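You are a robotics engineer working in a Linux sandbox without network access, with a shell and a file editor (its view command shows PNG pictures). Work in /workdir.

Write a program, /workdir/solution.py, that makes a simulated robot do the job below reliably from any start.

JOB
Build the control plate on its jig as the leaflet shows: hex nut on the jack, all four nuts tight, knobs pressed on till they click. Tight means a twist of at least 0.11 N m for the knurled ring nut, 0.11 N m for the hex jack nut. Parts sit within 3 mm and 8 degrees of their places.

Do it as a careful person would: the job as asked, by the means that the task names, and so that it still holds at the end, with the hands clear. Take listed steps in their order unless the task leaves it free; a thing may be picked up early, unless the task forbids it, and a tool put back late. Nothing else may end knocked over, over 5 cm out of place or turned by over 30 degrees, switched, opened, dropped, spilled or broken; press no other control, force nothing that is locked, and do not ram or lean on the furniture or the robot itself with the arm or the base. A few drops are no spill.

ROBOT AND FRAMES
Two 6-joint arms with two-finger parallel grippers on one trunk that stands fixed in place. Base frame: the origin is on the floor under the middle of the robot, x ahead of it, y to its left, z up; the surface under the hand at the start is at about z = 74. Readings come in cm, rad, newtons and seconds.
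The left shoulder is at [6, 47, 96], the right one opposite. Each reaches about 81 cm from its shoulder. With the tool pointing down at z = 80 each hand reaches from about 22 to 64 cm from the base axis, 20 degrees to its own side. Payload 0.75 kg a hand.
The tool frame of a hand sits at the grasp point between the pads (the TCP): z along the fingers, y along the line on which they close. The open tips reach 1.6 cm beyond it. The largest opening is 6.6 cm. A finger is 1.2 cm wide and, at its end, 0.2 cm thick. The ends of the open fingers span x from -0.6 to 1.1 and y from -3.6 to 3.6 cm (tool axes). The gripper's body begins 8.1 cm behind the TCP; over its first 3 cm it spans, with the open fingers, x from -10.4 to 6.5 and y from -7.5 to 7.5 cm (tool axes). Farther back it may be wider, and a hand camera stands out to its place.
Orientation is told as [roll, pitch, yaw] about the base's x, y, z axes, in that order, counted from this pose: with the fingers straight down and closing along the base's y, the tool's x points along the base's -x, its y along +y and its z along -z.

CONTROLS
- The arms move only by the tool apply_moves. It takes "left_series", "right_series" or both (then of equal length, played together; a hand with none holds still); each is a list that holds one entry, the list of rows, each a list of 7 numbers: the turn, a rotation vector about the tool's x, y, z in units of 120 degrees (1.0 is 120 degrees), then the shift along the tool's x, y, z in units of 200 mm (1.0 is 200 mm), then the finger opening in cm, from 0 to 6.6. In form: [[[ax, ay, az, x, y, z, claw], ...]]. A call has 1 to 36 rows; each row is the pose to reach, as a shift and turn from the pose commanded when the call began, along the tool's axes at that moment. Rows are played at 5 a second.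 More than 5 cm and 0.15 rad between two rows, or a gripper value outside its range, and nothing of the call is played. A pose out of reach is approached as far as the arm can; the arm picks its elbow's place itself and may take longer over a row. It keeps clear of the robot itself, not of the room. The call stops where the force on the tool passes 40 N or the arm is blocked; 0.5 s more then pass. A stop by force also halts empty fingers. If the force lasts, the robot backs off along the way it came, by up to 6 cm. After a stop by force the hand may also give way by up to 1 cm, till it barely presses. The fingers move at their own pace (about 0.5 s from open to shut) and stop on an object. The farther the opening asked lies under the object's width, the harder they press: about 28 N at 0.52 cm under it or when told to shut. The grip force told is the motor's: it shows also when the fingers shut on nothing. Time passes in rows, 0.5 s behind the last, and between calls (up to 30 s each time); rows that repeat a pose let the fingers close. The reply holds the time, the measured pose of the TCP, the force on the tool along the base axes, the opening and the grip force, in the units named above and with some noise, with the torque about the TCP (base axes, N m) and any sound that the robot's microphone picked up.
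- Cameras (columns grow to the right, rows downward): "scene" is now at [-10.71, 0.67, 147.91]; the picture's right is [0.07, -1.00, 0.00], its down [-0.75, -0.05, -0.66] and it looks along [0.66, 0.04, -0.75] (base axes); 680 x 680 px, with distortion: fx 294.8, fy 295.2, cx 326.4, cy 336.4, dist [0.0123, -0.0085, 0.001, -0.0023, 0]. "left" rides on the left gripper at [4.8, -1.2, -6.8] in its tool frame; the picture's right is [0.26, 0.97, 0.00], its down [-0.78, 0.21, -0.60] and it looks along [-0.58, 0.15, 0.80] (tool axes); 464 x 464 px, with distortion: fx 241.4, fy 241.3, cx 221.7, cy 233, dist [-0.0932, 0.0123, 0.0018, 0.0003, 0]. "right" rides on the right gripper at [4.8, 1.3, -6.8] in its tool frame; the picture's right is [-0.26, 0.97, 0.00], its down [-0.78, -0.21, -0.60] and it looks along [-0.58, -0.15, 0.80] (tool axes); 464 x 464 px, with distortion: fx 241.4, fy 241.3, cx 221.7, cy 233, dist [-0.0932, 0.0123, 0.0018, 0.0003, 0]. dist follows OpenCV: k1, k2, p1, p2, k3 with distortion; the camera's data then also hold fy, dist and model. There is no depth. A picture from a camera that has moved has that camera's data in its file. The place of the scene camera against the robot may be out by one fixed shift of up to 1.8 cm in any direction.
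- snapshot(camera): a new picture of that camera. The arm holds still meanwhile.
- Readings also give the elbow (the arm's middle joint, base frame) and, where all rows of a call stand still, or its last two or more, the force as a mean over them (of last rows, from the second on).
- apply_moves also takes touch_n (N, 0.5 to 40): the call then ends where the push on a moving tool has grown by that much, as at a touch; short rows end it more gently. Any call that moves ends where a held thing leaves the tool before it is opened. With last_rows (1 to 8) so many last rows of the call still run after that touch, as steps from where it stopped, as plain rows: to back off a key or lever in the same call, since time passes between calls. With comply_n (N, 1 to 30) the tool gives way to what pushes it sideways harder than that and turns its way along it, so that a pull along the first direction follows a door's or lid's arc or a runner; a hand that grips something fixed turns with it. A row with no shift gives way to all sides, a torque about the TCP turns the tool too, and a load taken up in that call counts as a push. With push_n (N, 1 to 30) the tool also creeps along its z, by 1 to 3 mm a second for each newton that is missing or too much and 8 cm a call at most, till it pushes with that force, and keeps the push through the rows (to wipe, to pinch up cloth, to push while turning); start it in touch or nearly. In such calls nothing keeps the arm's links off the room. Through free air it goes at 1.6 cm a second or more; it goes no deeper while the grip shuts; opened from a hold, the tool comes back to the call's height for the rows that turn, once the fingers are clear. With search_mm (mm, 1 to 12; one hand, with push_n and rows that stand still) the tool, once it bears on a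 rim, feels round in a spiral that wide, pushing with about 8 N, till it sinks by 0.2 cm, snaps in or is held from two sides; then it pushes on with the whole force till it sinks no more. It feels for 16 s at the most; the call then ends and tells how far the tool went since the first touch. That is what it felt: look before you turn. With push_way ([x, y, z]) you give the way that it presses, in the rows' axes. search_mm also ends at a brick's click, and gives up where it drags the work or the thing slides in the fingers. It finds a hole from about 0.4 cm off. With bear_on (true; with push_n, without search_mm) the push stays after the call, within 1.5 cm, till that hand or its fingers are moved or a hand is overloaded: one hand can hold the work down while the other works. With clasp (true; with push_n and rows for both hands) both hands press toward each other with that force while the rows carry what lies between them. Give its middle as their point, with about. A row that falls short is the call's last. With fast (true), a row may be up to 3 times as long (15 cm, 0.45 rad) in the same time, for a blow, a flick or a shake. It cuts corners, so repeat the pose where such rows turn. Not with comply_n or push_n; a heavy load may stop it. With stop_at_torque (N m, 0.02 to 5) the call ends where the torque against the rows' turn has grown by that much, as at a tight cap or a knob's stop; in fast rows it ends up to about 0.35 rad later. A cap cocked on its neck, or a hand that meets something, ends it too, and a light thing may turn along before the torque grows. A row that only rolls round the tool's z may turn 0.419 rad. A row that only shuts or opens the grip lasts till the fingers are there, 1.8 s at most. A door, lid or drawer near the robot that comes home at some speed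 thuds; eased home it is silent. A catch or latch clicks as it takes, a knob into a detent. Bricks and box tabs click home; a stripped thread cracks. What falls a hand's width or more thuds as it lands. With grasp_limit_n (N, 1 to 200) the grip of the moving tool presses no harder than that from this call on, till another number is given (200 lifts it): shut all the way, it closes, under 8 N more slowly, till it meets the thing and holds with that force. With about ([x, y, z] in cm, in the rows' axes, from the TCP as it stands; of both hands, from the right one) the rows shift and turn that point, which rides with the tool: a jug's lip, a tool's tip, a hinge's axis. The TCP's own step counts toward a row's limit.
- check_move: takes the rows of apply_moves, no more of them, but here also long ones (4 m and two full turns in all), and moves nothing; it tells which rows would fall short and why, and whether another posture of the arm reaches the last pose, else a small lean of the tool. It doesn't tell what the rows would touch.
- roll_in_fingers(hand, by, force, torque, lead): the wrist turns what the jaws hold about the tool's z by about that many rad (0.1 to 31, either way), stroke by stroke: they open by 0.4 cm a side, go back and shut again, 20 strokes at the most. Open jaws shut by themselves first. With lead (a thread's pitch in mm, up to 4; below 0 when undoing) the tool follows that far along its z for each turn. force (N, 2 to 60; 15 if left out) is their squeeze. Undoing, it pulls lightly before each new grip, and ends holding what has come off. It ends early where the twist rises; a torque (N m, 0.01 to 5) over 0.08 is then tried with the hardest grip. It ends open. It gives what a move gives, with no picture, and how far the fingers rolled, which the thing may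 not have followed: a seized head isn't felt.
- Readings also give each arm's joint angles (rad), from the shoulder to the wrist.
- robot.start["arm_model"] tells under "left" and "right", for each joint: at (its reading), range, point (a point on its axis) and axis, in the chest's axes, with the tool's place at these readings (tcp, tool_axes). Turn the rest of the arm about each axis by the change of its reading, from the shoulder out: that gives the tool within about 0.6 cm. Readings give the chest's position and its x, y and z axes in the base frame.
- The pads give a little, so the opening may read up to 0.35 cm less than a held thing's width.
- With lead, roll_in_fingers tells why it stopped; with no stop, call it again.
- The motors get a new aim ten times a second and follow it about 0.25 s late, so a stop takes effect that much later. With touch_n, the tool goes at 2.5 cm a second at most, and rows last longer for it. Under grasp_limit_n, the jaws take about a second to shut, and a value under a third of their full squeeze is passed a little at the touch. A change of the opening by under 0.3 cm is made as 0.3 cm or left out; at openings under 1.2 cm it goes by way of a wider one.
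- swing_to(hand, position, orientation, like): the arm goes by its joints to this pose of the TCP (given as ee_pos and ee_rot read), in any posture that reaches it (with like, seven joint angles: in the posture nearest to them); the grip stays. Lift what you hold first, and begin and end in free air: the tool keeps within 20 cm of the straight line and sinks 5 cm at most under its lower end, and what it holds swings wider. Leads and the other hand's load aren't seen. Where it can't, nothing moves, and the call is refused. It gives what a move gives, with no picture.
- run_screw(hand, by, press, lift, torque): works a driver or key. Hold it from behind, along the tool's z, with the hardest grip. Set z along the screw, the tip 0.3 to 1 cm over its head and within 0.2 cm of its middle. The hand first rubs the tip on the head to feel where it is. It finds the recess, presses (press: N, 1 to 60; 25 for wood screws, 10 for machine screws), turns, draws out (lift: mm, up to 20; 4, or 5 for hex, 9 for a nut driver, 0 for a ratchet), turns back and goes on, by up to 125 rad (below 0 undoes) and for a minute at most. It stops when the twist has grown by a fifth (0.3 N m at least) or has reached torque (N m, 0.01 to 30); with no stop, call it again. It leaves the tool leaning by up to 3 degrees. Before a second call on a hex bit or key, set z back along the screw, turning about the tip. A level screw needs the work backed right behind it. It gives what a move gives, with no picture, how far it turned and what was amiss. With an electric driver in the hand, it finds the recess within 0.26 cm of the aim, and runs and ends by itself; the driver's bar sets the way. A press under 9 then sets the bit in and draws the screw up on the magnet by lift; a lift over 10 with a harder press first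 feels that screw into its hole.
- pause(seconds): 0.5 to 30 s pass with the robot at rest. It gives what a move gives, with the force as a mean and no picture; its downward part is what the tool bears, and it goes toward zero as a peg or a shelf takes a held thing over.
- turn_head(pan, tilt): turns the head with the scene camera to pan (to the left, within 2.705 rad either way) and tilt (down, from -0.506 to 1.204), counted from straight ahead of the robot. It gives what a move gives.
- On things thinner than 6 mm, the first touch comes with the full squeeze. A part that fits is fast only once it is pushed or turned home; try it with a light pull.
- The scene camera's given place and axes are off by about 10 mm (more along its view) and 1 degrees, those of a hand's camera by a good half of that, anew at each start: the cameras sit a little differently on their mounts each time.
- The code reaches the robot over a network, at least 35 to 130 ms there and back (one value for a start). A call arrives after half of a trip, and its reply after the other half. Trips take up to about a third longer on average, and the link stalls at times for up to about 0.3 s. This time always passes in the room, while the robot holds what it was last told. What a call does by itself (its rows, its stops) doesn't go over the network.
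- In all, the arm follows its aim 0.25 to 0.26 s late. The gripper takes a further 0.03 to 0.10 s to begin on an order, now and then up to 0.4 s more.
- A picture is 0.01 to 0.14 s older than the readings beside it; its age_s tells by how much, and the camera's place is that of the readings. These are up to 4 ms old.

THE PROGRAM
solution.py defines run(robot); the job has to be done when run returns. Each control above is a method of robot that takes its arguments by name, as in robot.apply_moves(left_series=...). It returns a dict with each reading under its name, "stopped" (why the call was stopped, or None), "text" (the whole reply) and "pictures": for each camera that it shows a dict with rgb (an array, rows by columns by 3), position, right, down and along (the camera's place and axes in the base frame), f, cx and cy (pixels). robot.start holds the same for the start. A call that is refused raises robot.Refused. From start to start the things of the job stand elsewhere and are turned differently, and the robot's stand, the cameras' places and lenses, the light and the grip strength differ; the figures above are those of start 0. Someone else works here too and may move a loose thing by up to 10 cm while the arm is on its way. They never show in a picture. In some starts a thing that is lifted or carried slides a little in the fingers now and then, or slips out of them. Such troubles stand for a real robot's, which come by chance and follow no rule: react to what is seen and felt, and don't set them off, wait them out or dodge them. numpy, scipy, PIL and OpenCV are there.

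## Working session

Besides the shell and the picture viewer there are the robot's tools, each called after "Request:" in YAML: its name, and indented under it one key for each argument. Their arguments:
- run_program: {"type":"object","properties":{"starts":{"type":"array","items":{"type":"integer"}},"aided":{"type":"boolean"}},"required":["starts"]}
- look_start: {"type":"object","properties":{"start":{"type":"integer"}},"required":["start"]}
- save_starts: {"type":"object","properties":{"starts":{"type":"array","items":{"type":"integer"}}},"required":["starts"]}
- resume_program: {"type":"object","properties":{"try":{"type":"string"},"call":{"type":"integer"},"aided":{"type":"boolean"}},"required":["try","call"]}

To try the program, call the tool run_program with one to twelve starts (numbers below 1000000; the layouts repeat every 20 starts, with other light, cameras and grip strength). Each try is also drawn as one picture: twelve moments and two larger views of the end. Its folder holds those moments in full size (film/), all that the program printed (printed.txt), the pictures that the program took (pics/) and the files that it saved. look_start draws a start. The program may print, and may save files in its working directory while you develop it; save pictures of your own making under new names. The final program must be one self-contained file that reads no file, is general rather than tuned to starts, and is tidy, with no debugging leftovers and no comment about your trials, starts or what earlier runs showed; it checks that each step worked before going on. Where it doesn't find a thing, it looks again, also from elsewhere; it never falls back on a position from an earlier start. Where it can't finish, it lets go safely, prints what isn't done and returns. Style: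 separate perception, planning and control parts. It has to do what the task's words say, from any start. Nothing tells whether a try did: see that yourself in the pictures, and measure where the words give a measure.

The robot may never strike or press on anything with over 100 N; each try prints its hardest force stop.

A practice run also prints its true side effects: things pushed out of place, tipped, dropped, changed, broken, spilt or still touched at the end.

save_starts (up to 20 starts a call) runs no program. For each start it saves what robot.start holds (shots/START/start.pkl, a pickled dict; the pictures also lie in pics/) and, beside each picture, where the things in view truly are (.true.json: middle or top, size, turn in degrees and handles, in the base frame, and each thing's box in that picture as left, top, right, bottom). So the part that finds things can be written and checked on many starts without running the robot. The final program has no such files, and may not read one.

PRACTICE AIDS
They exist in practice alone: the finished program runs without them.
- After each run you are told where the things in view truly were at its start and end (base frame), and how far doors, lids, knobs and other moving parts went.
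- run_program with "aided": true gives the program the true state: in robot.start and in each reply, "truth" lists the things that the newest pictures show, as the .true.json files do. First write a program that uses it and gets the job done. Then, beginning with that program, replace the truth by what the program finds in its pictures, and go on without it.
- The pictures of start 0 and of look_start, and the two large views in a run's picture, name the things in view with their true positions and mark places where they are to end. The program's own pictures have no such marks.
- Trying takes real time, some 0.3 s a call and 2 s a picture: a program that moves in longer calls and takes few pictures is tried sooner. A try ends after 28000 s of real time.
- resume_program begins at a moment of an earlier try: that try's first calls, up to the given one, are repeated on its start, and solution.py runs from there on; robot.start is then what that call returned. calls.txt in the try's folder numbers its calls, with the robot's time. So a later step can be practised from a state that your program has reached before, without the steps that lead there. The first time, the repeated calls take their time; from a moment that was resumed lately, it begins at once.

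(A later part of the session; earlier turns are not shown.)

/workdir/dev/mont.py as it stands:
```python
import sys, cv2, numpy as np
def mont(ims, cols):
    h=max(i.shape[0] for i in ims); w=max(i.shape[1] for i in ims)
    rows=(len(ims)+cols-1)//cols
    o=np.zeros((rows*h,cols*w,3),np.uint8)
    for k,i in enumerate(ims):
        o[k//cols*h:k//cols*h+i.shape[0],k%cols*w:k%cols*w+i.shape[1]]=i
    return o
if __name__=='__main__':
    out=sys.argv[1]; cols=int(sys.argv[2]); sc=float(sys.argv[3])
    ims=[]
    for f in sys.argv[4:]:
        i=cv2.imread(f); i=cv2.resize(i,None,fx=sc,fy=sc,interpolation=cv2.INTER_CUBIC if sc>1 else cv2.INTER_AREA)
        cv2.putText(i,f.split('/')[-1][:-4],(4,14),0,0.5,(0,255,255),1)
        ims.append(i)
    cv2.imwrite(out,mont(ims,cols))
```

View /workdir/v/m.png

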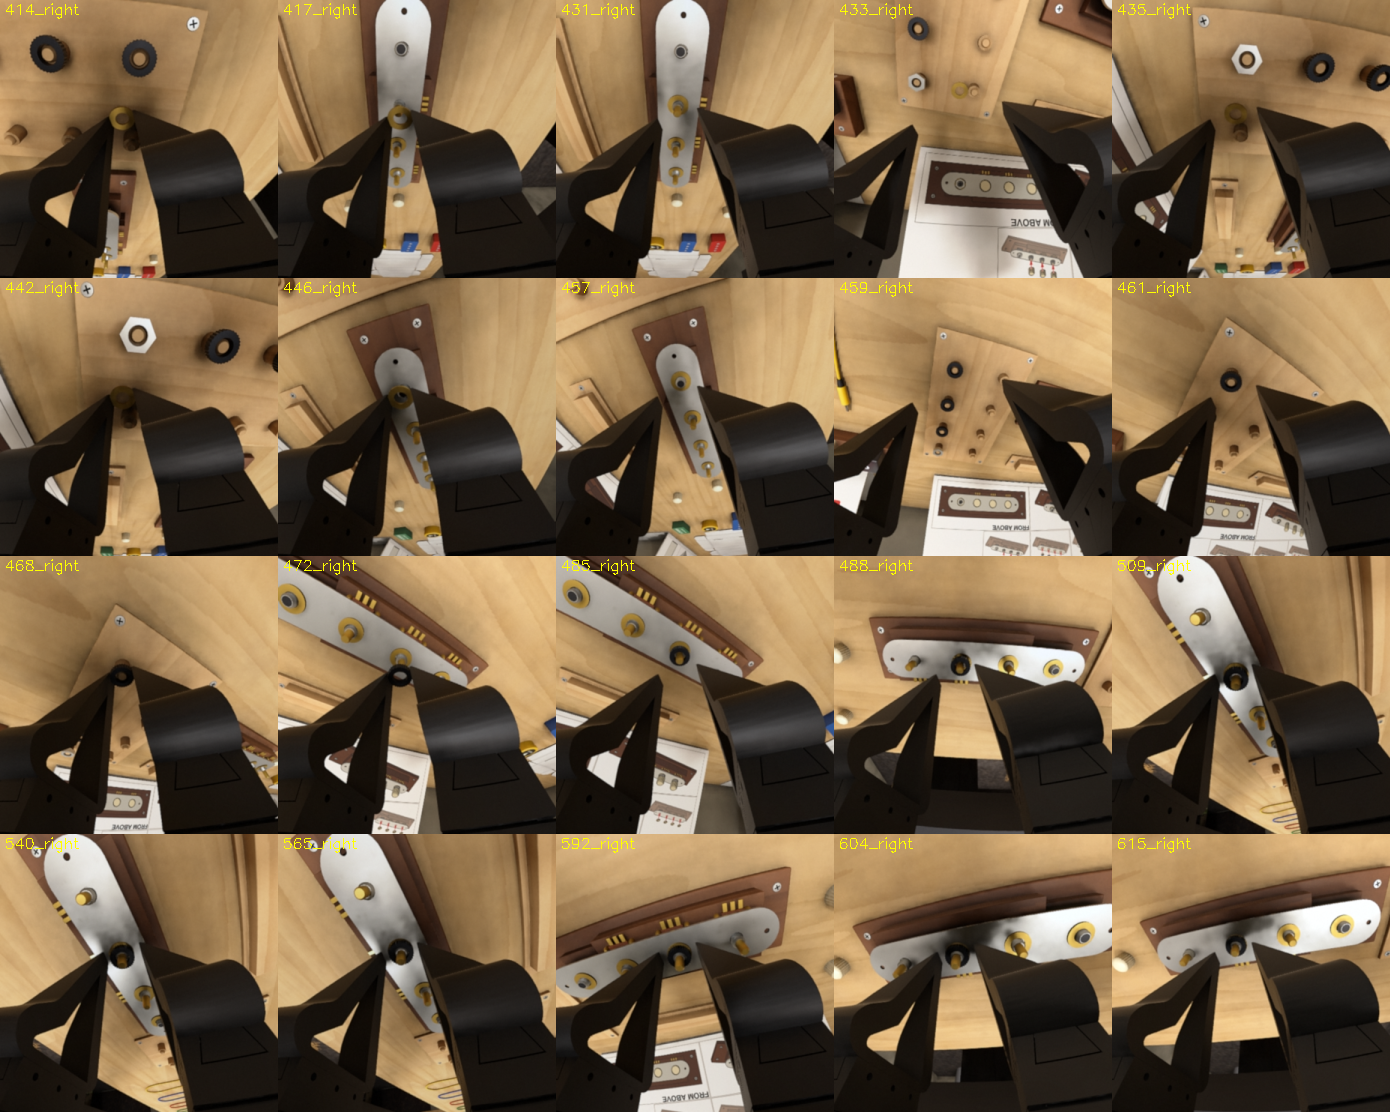

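```bash
cd /workdir && P=runs/062_start258/pics; python3 dev/mont.py v/m.png 2 1.5 $(for n in 457 472 485 488; do ls $P/$(printf %03d $n)_*.png; done); sed -n 422,445p runs/062_start258/calls.txt | tr '\n' ';'
```

```text
422 620.0 s apply_moves;423 620.2 s snapshot;424 621.9 s apply_moves;425 626.0 s apply_moves;426 626.1 s snapshot;427 627.5 s apply_moves;428 629.4 s apply_moves;429 631.2 s apply_moves;430 632.4 s apply_moves;431 633.7 s apply_moves;432 635.1 s apply_moves;433 636.3 s apply_moves;434 637.6 s apply_moves;435 638.8 s apply_moves;436 639.9 s apply_moves;437 640.9 s apply_moves;438 642.5 s apply_moves;439 642.7 s snapshot;440 645.6 s apply_moves;441 647.0 s apply_moves;442 647.1 s snapshot;443 648.6 s apply_moves;444 650.0 s apply_moves;445 651.1 s apply_moves;
```

View /workdir/v/m.png

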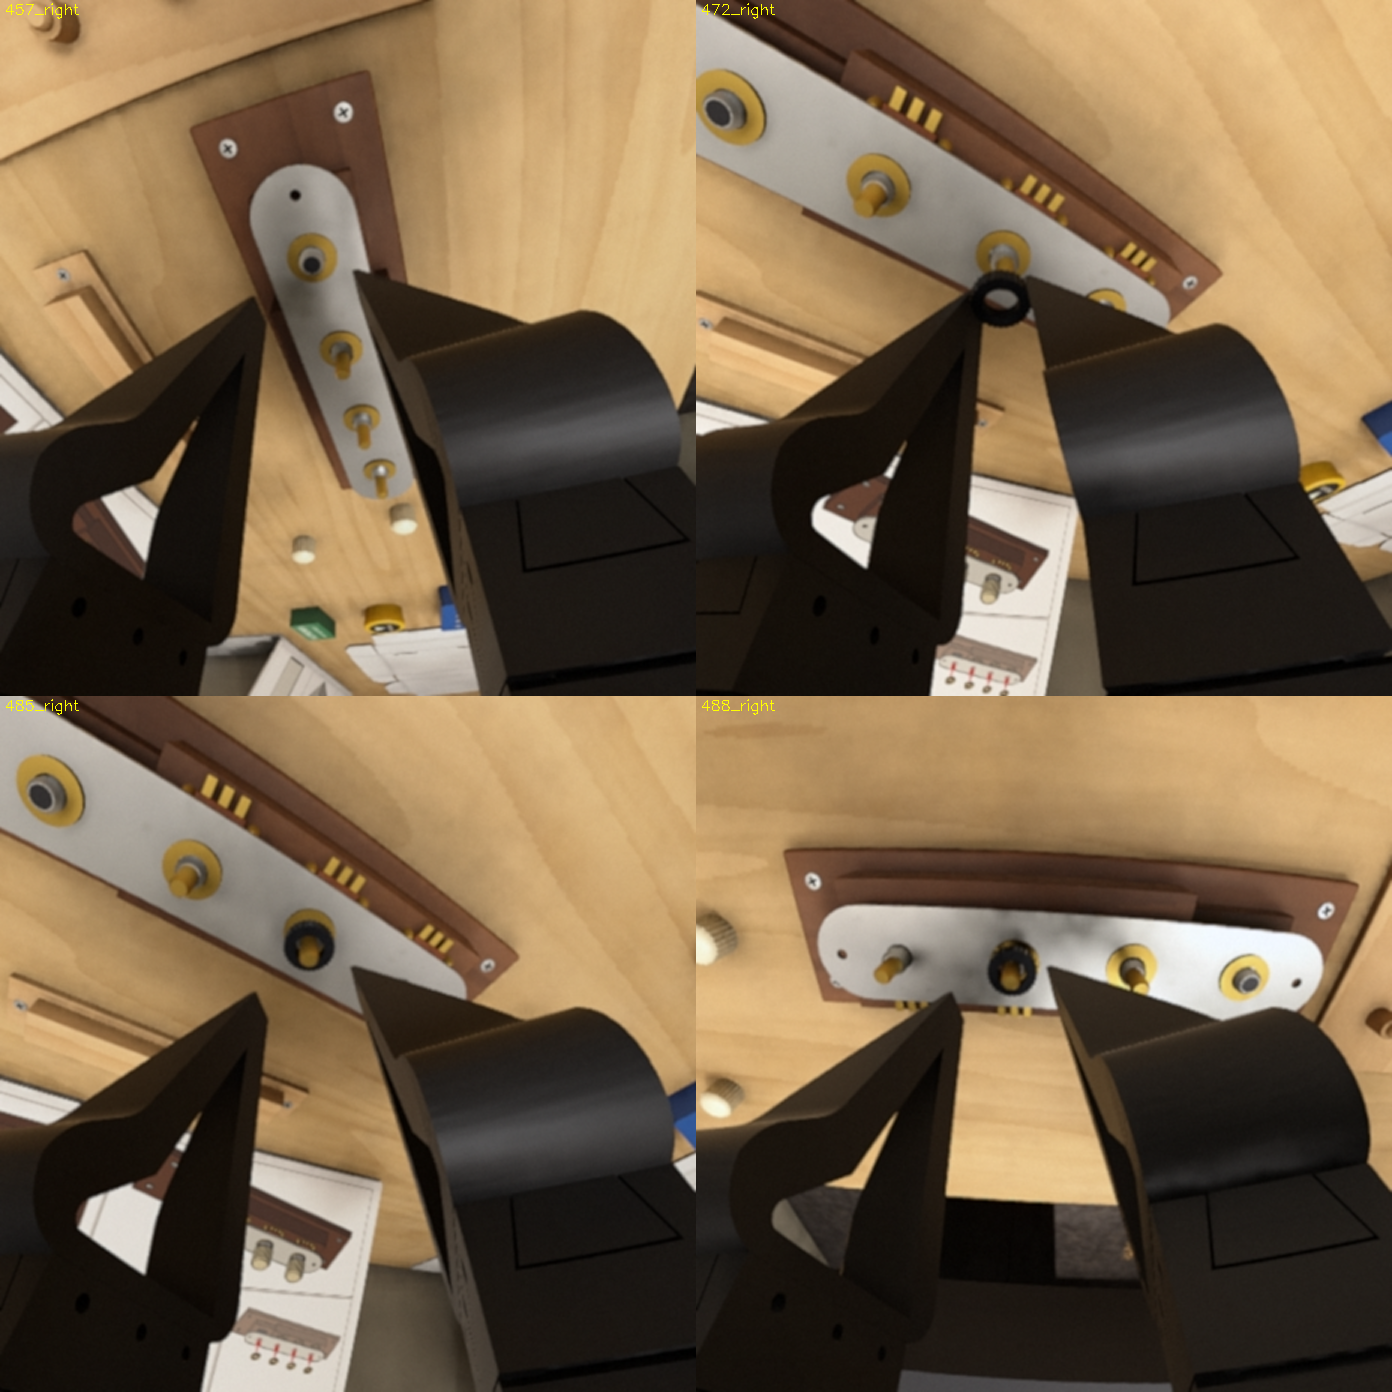

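```bash
cd /workdir && sed -n 1,330p src/8_job.py
```

```text
# ============================================================ control: handling the parts

SEATING_TORQUE, TIGHT_TORQUE = 0.07, 0.13
OVER_THE_WASHER = NUT_SEAT + 0.07           # fingers that shut lower than this catch on its edge
LEAD = 0.012                                # how far a nut goes down for each rad
# Distance, and roll, lean and tilt in degrees.
CALIBRATION_LOOKS = ((12, -70, 12, 0), (10, -140, 0, 12), (9, 0, 25, -12),
                     (10, 140, 15, 0), (8, 70, 0, 12), (7, 0, 0, 0))


class Hands:
    """Both arms at the bench; one works while the other waits aside."""

    def __init__(self, robot, bench):
        self.robot, self.bench = robot, bench
        self.arms = [Arm(robot, side) for side in ("left", "right")]
        self.arm = None                     # the one at work
        self.held, self.grip = None, None   # the kind of part in it, and its pose in the tool frame

    def nearest_arm(self, point):
        return min(self.arms, key=lambda arm: norm((point - arm.shoulder)[:2]))

    def obstacles(self, part=None, *beside):
        """All that is known, but for a part that is to be handled."""
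        if part and part.kind is PLATE and part.T[2, 3] > 1:
            beside += (FOOT_OF_STAND,)
        return Obstacles([*FIXTURES, (PLATFORM, self.arms[0].cal.base), *self.bench.bodies(part),
                          *[(shape, np.eye(4)) for shape in beside]])

    @property
    def load(self):
        return Part(self.held, self.arm.tool @ self.grip)

    @staticmethod
    def waiting_place(arm):
        side = np.sign(arm.linkage.shoulder[1])
        return arm.cal.base @ upright((27, 36 * side, BENCH_HEIGHT + 22), -0.5 * side) @ hold(0, 0, 0)

    def park(self):
        if self.arm:
            self.go(self.arm, self.waiting_place(self.arm), FULL_OPEN)
            self.arm.swing(self.arm.order)
            self.arm = None

    def choose(self, arm):
        if arm is not self.arm:
            self.park()
            self.arm = arm

    def go(self, arm, goal, claw=None):
        """Take a hand to a pose, over everything that lies between."""
        self.choose(arm)
        points = hand_points(arm.opening, arm.opening if claw is None else claw)
        if self.held:
            points = np.vstack([points, carry(self.grip, self.held.shape.points[::3] - UP * self.held.slide)])
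        way = plan_way(arm, self.obstacles(), shifted(goal, -arm.beyond_reach(goal)), points)
        if not arm.in_step:
            arm.move(way[0])
            arm.swing(arm.order)
        if self.held:
            arm.move(*way)
        else:
            arm.move(*way, claw=claw, pace=4, fast=True)

    def rise(self, height):
        T = shifted(self.arm.tool, UP * height)
        self.arm.move(shifted(T, -self.arm.beyond_reach(T) * 0.5), pace=0.8)

    def look(self, *beside):
        """A picture from the hand at work, with its calibration brought up to date."""
        view = self.arm.snapshot()
        if not self.held:
            sight_fingers(self.arm, view)
        hiding = self.bench.bodies() + [part.body for part in beside] + ([self.load.body] if self.held else [])
        sight_station(self.arm, view, hiding)
        return view

    def look_at(self, arm, point, distance, *attitude):
        self.go(arm, plan_look(arm, self.obstacles(), point, distance, *attitude), FULL_OPEN)
        return self.look()

    def calibrate(self, arm):
        """Learn from the fingers and the station where an arm and its camera truly are."""
        for roll in (0, 1.2, -1.2):
            arm.cal = Calibration(arm.linkage, arm.cal.base, arm.told_mount)
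            self.go(arm, plan_look(arm, self.obstacles(), np.zeros(3), 18, roll), 1.5)
            for opening in (1.5, 3.5, FULL_OPEN):
                arm.grip(opening)
                view = arm.snapshot()
                sight_fingers(arm, view)
            view.T = inverse(arm.cal.base) @ view.T
            station = find_station(view)
            if station is None:
                continue
            arm.cal.base = inverse(station)
            arm.locate(view)
            sight_station(arm, view)
            middle = np.array([0, 2.5 * np.sign(arm.shoulder[1]), 1])
            views = [self.look_at(arm, middle, distance, *deg(attitude)) for distance, *attitude in CALIBRATION_LOOKS]
            if all(view.placed for view in views[-3:]):
                return
        raise Trouble("the jig is not to be seen")

    def pick(self, plan):
        arm, part, kind = plan.arm, plan.part, plan.part.kind
        top = carry(part.T, kind.shape.corners)[:, 2].max()
        goal = part.T @ plan.grasp
        self.go(arm, shifted(goal, UP * (top + 1.2 - carry(goal, TIP)[2])), kind.grip_width + SPREAD_TO_TAKE)
        view, others = self.look(), FIXTURES + self.bench.bodies(part)
        tilt = 0.002 if tilt_of(part.T) < 0.03 else 0.05
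        seen = refit(view, part, loose(0.25, 0.01 + tilt, tilt, 0.1), others, shift=12)
        note('seen', kind.name, seen.score, untwist(seen.T @ inverse(part.T), part.middle))
        SHOW(view, [seen], 'seen')
        if seen.score < kind.outline:
            raise Trouble(f"the {kind.name} is no longer where it was")
        part.T = seen.T
        goal = part.T @ plan.grasp
        arm.move(shifted(goal, UP * 0.7), pace=0.8)
        miss = arm.glide(shifted(goal, UP * 0.15 * plan.touch), sideways=0.14)
        if plan.touch:
            miss[2] = max(0, arm.sink(shifted(goal, -UP * 0.3), firmness=0.3, pace=0.18) - 0.3)
        if abs(miss[2]) > (0.55 if kind is KNOB else 0.3):
            raise Trouble(f"the fingers did not get down round the {kind.name}")
        arm.grip(0)
        note('grip', miss, arm.opening, arm.reply[arm.side + '_grasp_force'], arm.tip)
        if not -0.32 < arm.opening - kind.grip_width < 0.15:
            raise Trouble(f"the fingers missed the {kind.name}")
        self.bench.loose.remove(part)
        self.held, self.grip = kind, inverse(arm.tool) @ part.T
        self.grip[1, 3] -= carry(self.grip, UP * kind.grip_height)[1] * (kind is not PLATE)
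        if self.look_at_load() < kind.outline - 0.1:
            arm.grip(kind.grip_width + SPREAD_TO_TAKE)
            self.held, part.fallen = None, kind is not PLATE
            self.bench.loose.append(part)
            raise Trouble(f"the {kind.name} has tipped in the fingers")
        self.rise(2.5)
        self.feel_load()

    def holds(self):
        return self.held is not None and self.arm.opening > 0.4 * self.held.grip_width

    def feel_load(self):
        if not self.holds():
            raise Trouble(f"the {self.held.name} has left the fingers")

    def look_at_load(self):
        self.feel_load()
        self.grip, score = sight_held(self.look(), self.held, self.grip, FIXTURES + self.bench.bodies())
        return score

    def anchor_load(self, z):
        """Slide the held part along the line of sight to the height at which it was felt to touch."""
        T = self.load.T
        sight = T[:3, 3] - (self.arm.tool @ self.arm.cal.mount)[:3, 3]
        if abs(z - T[2, 3]) < 0.3:
            self.grip = inverse(self.arm.tool) @ shifted(T, sight * (z - T[2, 3]) / sight[2])

    def lower(self, goal, gate):
        """Come down to a tool pose with the held part; tells whether the part has passed the gate."""
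        arm, point = self.arm, self.grip[:3, 3]
        floor = carry(goal, point)[2]
        passed = np.inf if gate is None else max(gate - 0.2, floor + 0.15)
        start = shifted(goal, UP * (max(0.1, (gate or 0) - floor) + 0.2))
        if self.load.T[2, 3] > carry(start, point)[2] + 0.7:
            arm.move(shifted(start, UP * 0.45), pace=0.35)
        arm.glide(start, point, 0.06, 0.1)
        left = arm.sink(goal, point)
        for radius in (0.2, 0.3):
            if floor + left > passed or left > 0.15 and gate and self.held in (POT, JACK):
                arm.wiggle(radius, 0.05, {JACK: 0.04, POT: 0.02, PLATE: 0.015}.get(self.held, 0))
                note('wiggled', self.load.T[:3, 3] - carry(goal, point))
                left = arm.sink(goal, point)
        return floor + left <= passed

    def put(self, target, gate=None, extra=0.3):
        """Lower the held part, past a rim at the height gate, and let it go; gives the part as it was left."""
        arm, kind, obstacles = self.arm, self.held, self.obstacles()
        above = UP * (max(0.1, (gate or 0) - target[2, 3]) + max(0.8, kind.slide))

        def plan():
            cost, turned, gap = plan_setting(arm, obstacles, kind, self.grip, target, extra)
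            if np.isinf(cost):
                raise Trouble(f"the {kind.name} cannot be set down as it is held")
            return shifted(turned @ inverse(self.grip), UP * gap)

        goal = plan()
        self.go(arm, shifted(goal, above))
        if self.look_at_load() < kind.outline and gate:
            raise Trouble(f"the {kind.name} is not to be seen in the fingers")
        for attempt in range(4):
            before, goal = goal, plan()
            if attempt or norm(untwist(goal @ inverse(before), arm.tip) * [1, 1, 1, 8, 8, 8]) > 0.4:
                arm.move(shifted(arm.tool, UP * 1.0), shifted(goal, above + UP * 0.3), shifted(goal, above), pace=0.6)
                if not attempt:
                    self.look_at_load()
                    goal = plan()
            if self.lower(goal, gate):
                part = self.load
                self.let_go()
                return part
            self.look_at_load()
            self.anchor_load(gate)
        raise Trouble(f"the {kind.name} does not go into its place")

    def set_aside(self):
        """Put the held part down on the free spot that suits its grip best."""
        obstacles = self.obstacles()
        self.rise(2.5)
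        self.look_at_load()
        places = [place for place in waysides(self.arms, obstacles, self.held) if place[2, 3] != PEG_TOP]
        return self.put(plan_aside(self.arm, obstacles, self.held, self.grip, places), extra=1.5)

    def let_go(self):
        self.arm.relax()
        if self.arm.opening > 0.08:
            self.arm.grip(self.arm.opening + 1.2)
        self.held = None
        self.rise(2.6)

    def poise_over(self, part, point, opening, least_lean=0.0):
        """Bring the finger tips just over a point of a part; gives the tool pose that touches it."""
        arm = self.nearest_arm(point)
        goal = plan_touch(arm, self.obstacles(part), point, opening, least_lean)
        self.go(arm, shifted(goal, UP * (SHAFT_TOP + 2 - point[2])), opening)
        self.look()
        arm.move(shifted(goal, UP * 0.7), pace=0.8)
        arm.glide(shifted(goal, UP * 0.2))
        return goal

    def drag(self, part):
        """Draw a part that cannot be taken into the open, with shut fingers; tells where they have left it."""
        point, shift = plan_drag(self.arms, self.obstacles(part), part)
        self.poise_over(part, point, 0, deg(18) * (part.kind is PLATE))
        self.arm.wipe(shift)
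        note('dragged', shift, self.arm.tip, self.arm.force)
        self.bench.loose.remove(part)
        self.rise(3.5)
        return part.middle + shift

    def tamp(self, part):
        """Press lightly on a part that sits too high, with a finger on either side of its post."""
        shoulder = {POT: 1.28, JACK: 2.2}.get(part.kind, part.kind.height)
        goal = self.poise_over(part, carry(part.T, UP * shoulder), 1.3)
        self.arm.sink(shifted(goal, -UP * 0.8), firmness=0.6)
        self.arm.wiggle(0.05, 0.05, turns=2)
        self.arm.relax()
        self.rise(2.6)
        self.arm.grip(3.2)

    def press_home(self, knob):
        """Press a knob down with shut fingers until it clicks."""
        self.poise_over(knob, carry(knob.T, UP * KNOB.height), 0)
        arm = self.arm
        clicks, start = arm.clicks, arm.tip
        for _ in range(24):
            stopped = arm.play([arm.order + arm.bearing(0.3) + arm.steps((start - arm.tip) * [0.5, 0.5, 0])] * 2)
            note('press', arm.tip, arm.force, stopped, arm.clicks > clicks)
            if stopped or arm.clicks > clicks or start[2] - arm.tip[2] > 1:
                break
        arm.relax()
        self.rise(1.5)
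        arm.grip(3.2)
        if arm.clicks == clicks:
            raise Trouble("the knob does not click")

    def take_nut(self, nut, brief=False):
        """Grip a nut at the start of a stroke; tells how far it can be turned, and how far the wrist sways."""
        arm, width = self.arm, nut.kind.grip_width
        height = max(nut.T[2, 3], NUT_SEAT + 0.19)
        start, arc, sway, afresh = plan_stroke(arm, nut, height, brief)
        if afresh or norm(arm.tip - nut.middle) > 1.2:
            self.go(arm, shifted(start, UP * 2.5), width + SPREAD_TO_TURN)
            self.look()
            arm.move(shifted(start, UP * 0.6), pace=0.8)
        else:
            back = wrap(yaw_of(start @ inverse(arm.tool)) - 2.5) + 2.5
            arm.check(arm.follow(arm.circling(nut.middle, back, 0.36, sway), free=False, fast=True))
        for _ in range(8):
            arm.glide(start, sideways=0.13 if nut.turned else 0.08, over=0.1,
                      under=finger_ends(start, width).min() - OVER_THE_WASHER)
            ends, off = finger_ends(arm.tool, width), norm((arm.tip - carry(start, TIP))[:2])
            note('poised', ends, off)
            if ends.min() > OVER_THE_WASHER and ends.max() < height + 0.15 and off < 0.3:
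                arm.bear_down()
                rise = finger_ends(arm.tool, width).mean() - ends.mean()
                note('regrip', rise, arm.opening, arm.tip)
                if rise > 0.3:
                    raise Trouble(f"the fingers have jumped on the {nut.kind.name}")
                off_the_washer = arm.opening < width - 0.02 or ends.min() + rise > NUT_SEAT + 0.15
                if -0.32 < arm.opening - width < 0.2 and off_the_washer:
                    return arc, sway
                arm.ease_off(width + SPREAD_TO_TURN)
                self.rise(1.0)
            elif ends.min() <= OVER_THE_WASHER or ends.max() > height + 0.3:
                self.rise(1.0)
            else:
                arm.nudge(-UP * 0.05)
        raise Trouble(f"the fingers missed the {nut.kind.name}")

    def turn_nut(self, nut, arc, sway, **options):
        """Turn the gripped nut clockwise; tells why the arm stopped short, if it did."""
        arm, roll = self.arm, self.arm.q[5]
        route = arm.circling(nut.middle, -arc, 0.36 if options.get("fast") else 0.13, sway)
        stopped = arm.follow(route, free=False, **options)
        gone = arm.q[5] - roll
        note('stroke', list(options.values()), sway, arc, gone, bool(stopped), arm.moment, arm.tip, arm.force, arm.opening, (arm.q - arm.order)[5])
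        z = max(nut.T[2, 3] - LEAD * gone * (nut.turned > 3), NUT_SEAT)
        nut.T, nut.turned = upright([*nut.T[:2, 3], z], yaw_of(arm.tool @ pose(R=FINGERS_DOWN))), nut.turned + gone
        return stopped or ""

    def look_at_nut(self, nut):
        view = self.look()
        seen = refit(view, nut, loose(0.04, 0.12, 0.02, 0.05), FIXTURES + self.bench.bodies(nut), swing=0.54)
        note('nut', nut.turned, seen.score, seen.T[:3, 3], np.degrees(tilt_of(seen.T)), yaw_of(inverse(nut.T) @ seen.T))
        SHOW(view, [seen], 'nut')
        if seen.score < 0.35:
            raise Trouble(f"the {nut.kind.name} is not to be seen on its post")
        nut.T = upright(seen.T[:3, 3], yaw_of(seen.T))

    def tighten(self, nut):
        """Tighten a seated nut; tells whether the twist has passed TIGHT_TORQUE in two grips."""
        passes = misses = 0
        while misses < 2 + passes:
            self.take_nut(nut, brief=True)
            if "torque" in self.turn_nut(nut, 0.7, 0, stop_at_torque=TIGHT_TORQUE):
                self.arm.bear_down()
                self.turn_nut(nut, 0.12 if nut.kind is HEX_NUT else 0.25, 0)    # a stop lets the hand swing back
                passes += 1
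```

```bash
cd /workdir && ls -d runs/059* runs/06*; for d in runs/059* runs/060* runs/061*; do echo == $d; ls -la --time-style=full-iso $d | head -12; cat $d/printed.txt | cut -c1-600 | head -40; done; cat runs/061*/solution.py; sed -n 500,520p runs/058_start249/calls.txt | tr '\n' ';'
```

```text
runs/059_start249
runs/060_start249
runs/061_start249
runs/062_start254
runs/062_start255
runs/062_start256
runs/062_start257
runs/062_start258
runs/062_start259
runs/062_start260
runs/062_start261
runs/062_start262
runs/062_start263
runs/062_start264
runs/062_start265
== runs/059_start249
total 1080
drwxr-xr-x   4 agent agent    4096 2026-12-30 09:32:43.074424810 +0000 .
drwxr-xr-x 205 agent agent    4096 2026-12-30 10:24:35.470285036 +0000 ..
-rw-r--r--   1 agent agent   13103 1970-01-01 00:00:00.000000000 +0000 calls.txt
drwxr-xr-x   2 agent agent    4096 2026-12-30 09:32:43.066424811 +0000 film
-rw-r--r--   1 agent agent 1061834 1970-01-01 00:00:00.000000000 +0000 film.png
drwxr-xr-x   2 agent agent    4096 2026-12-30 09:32:21.398458519 +0000 pics
-rw-r--r--   1 agent agent    1049 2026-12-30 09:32:21.422425783 +0000 printed.txt
-rw-r--r--   1 agent agent      67 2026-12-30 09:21:15.644939277 +0000 solution.py
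start []
scene []
scene []
left (45, 5, 90) 0 0 [[20.6, 8.3, 4.7]]
left (45, 5, 90) 1.5 0 [[20.6, 8.3, 4.7]]
left (45, 5, 90) -1.5 0 [[20.6, 8.3, 4.7]]
left (45, 5, 90) 2.8 0 [[20.6, 8.3, 4.7]]
left (45, 5, 90) -2.8 0 [[20.6, 8.3, 4.7]]
refused left (55, 5, 90) 0 -0.3
refused left (55, 5, 90) 1.5 -0.3
refused left (55, 5, 90) -1.5 -0.3
refused left (55, 5, 90) 2.8 -0.3
refused left (55, 5, 90) -2.8 -0.3
left (55, 20, 90) 0 -0.3 [[20.6, 8.3, 4.7]]
left (55, 20, 90) 1.5 -0.3 []
left (55, 20, 90) -1.5 -0.3 []
refused left (55, 20, 90) 2.8 -0.3
refused left (55, 20, 90) -2.8 -0.3
refused left (52, -8, 90) 0 -0.3
refused left (52, -8, 90) 1.5 -0.3
refused left (52, -8, 90) -1.5 -0.3
refused left (52, -8, 90) 2.8 -0.3
refused left (52, -8, 90) -2.8 -0.3
left (35, 10, 90) 0 0 []
left (35, 10, 90) 1.5 0 [[20.6, 8.3, 4.7]]
left (35, 10, 90) -1.5 0 [[20.6, 8.3, 4.7]]
left (35, 10, 90) 2.8 0 []
left (35, 10, 90) -2.8 0 []
left (27, 36, 96) 0 0 [[20.6, 8.3, 4.7]]
scene [[20.6, 8.3, 4.7], [44.9, -1.3, 77.3], [45.0, 7.0, 77.3], [45.0, 2.9, 77.3]]
== runs/060_start249
total 1056
drwxr-xr-x   4 agent agent    4096 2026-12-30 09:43:50.042394857 +0000 .
drwxr-xr-x 205 agent agent    4096 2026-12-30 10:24:35.470285036 +0000 ..
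-rw-r--r--   1 agent agent   11786 1970-01-01 00:00:00.000000000 +0000 calls.txt
drwxr-xr-x   2 agent agent    4096 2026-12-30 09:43:50.030394858 +0000 film
-rw-r--r--   1 agent agent 1040749 1970-01-01 00:00:00.000000000 +0000 film.png
drwxr-xr-x   2 agent agent    4096 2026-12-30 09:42:52.635828999 +0000 pics
-rw-r--r--   1 agent agent    1217 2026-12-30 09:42:52.662397434 +0000 printed.txt
-rw-r--r--   1 agent agent      67 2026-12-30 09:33:29.385942183 +0000 solution.py
{'right_ee_pos': [44.74, 7.23, 79.4], 'right_ee_rot': [-0.057, -0.419, 0.93], 'right_force': [-5.8, -9.0, 3.5], 'right_moment': [0.06, 0.07, 0.01], 'right_width': 1.56, 'right_grasp_force': 30.6, 'right_joint angles': [0.974, 1.094, 0.0, 0.705, -0.094, 0.929, 0.096], 'right_elbow': [22.51, -22.7, 104.42]} None ['time_s: 748.5', "right joints allow a turn about the tool's z of: [2.967, -3.142]", 'chest position: [0.01, 0.01, 96.0]', 'chest axes: [[1.0, 0.0, 0.0], [0.0, 1.0, 0.0], [0.0, 0.0, 1.0]]', 'head pan, tilt: [0.211, 0.953]']
right [('trol pot', [44.4, 7.1, 77.4]), ('trol pot', [44.4, 11.3, 77.4]), ('trol pot', [44.3, 2.9, 77.4]), ('k socket', [45.0, -1.3, 76.3]), ('ol plate', [45.1, 5.0, 77.2]), ('s washer', [45.9, 7.9, 78.1]), ('s washer', [45.0, -1.3, 77.3]), ('s washer', [45.1, 7.1, 77.3]), ('s washer', [45.1, 2.9, 77.3]), ('ring nut', [45.0, 7.1, 78.1])]
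scene [('trol pot', [44.4, 7.1, 77.4]), ('trol pot', [44.4, 11.3, 77.4]), ('trol pot', [44.3, 2.9, 77.4]), ('k socket', [45.0, -1.3, 76.3]), ('ol plate', [45.1, 5.0, 77.2]), ('s washer', [45.9, 7.9, 78.1]), ('s washer', [45.0, -1.3, 77.3]), ('s washer', [45.1, 7.1, 77.3]), ('s washer', [45.1, 2.9, 77.3]), ('ring nut', [45.0, 7.1, 78.1])]
== runs/061_start249
total 1060
drwxr-xr-x   4 agent agent    4096 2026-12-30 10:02:49.302343694 +0000 .
drwxr-xr-x 205 agent agent    4096 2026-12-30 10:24:35.470285036 +0000 ..
-rw-r--r--   1 agent agent   11738 1970-01-01 00:00:00.000000000 +0000 calls.txt
drwxr-xr-x   2 agent agent    4096 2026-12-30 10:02:49.294343695 +0000 film
-rw-r--r--   1 agent agent 1047401 1970-01-01 00:00:00.000000000 +0000 film.png
drwxr-xr-x   2 agent agent    4096 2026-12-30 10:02:00.634809472 +0000 pics
-rw-r--r--   1 agent agent    1219 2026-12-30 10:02:00.658345879 +0000 printed.txt
-rw-r--r--   1 agent agent      67 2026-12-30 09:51:25.574374400 +0000 solution.py
{'right_ee_pos': [44.83, 7.32, 80.09], 'right_ee_rot': [-0.057, -0.433, 0.932], 'right_force': [1.9, 2.1, 3.8], 'right_moment': [-0.13, 0.18, 0.0], 'right_width': 1.57, 'right_grasp_force': 30.6, 'right_joint angles': [0.972, 1.077, 0.0, 0.721, -0.094, 0.916, 0.094], 'right_elbow': [22.51, -22.8, 105.02]} None ['time_s: 746.4', "right joints allow a turn about the tool's z of: [2.967, -3.142]", 'chest position: [0.01, 0.01, 96.0]', 'chest axes: [[1.0, 0.0, 0.0], [0.0, 1.0, 0.0], [0.0, 0.0, 1.0]]', 'head pan, tilt: [0.211, 0.953]']
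right [('trol pot', [44.3, 7.1, 77.4]), ('trol pot', [44.4, 11.3, 77.4]), ('trol pot', [44.3, 2.9, 77.4]), ('k socket', [45.0, -1.3, 76.3]), ('ol plate', [45.0, 5.0, 77.2]), ('s washer', [45.0, 11.4, 77.3]), ('s washer', [44.9, -1.4, 77.3]), ('s washer', [45.0, 7.1, 77.3]), ('s washer', [45.0, 2.9, 77.3]), ('ring nut', [45.1, 7.1, 78.8])]
scene [('trol pot', [44.3, 7.1, 77.4]), ('trol pot', [44.4, 11.3, 77.4]), ('trol pot', [44.3, 2.9, 77.4]), ('k socket', [45.0, -1.3, 76.3]), ('ol plate', [45.0, 5.0, 77.2]), ('s washer', [45.0, 11.4, 77.3]), ('s washer', [44.9, -1.4, 77.3]), ('s washer', [45.0, 7.1, 77.3]), ('s washer', [45.0, 2.9, 77.3]), ('ring nut', [45.1, 7.1, 78.8])]
import sys; sys.path.insert(0,'/workdir/dev')
from seek import run
500 733.6 s apply_moves;501 734.6 s apply_moves;502 735.5 s apply_moves;503 735.6 s snapshot;504 737.3 s apply_moves;505 741.4 s apply_moves;506 741.4 s snapshot;507 742.7 s apply_moves;508 744.0 s apply_moves;509 745.2 s apply_moves;510 746.4 s apply_moves;511 747.6 s apply_moves;512 748.5 s apply_moves;513 749.5 s apply_moves;514 750.3 s apply_moves;515 751.9 s apply_moves;516 751.9 s snapshot;517 757.4 s apply_moves;518 758.1 s swing_to;519 761.9 s apply_moves;520 762.0 s snapshot;
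```

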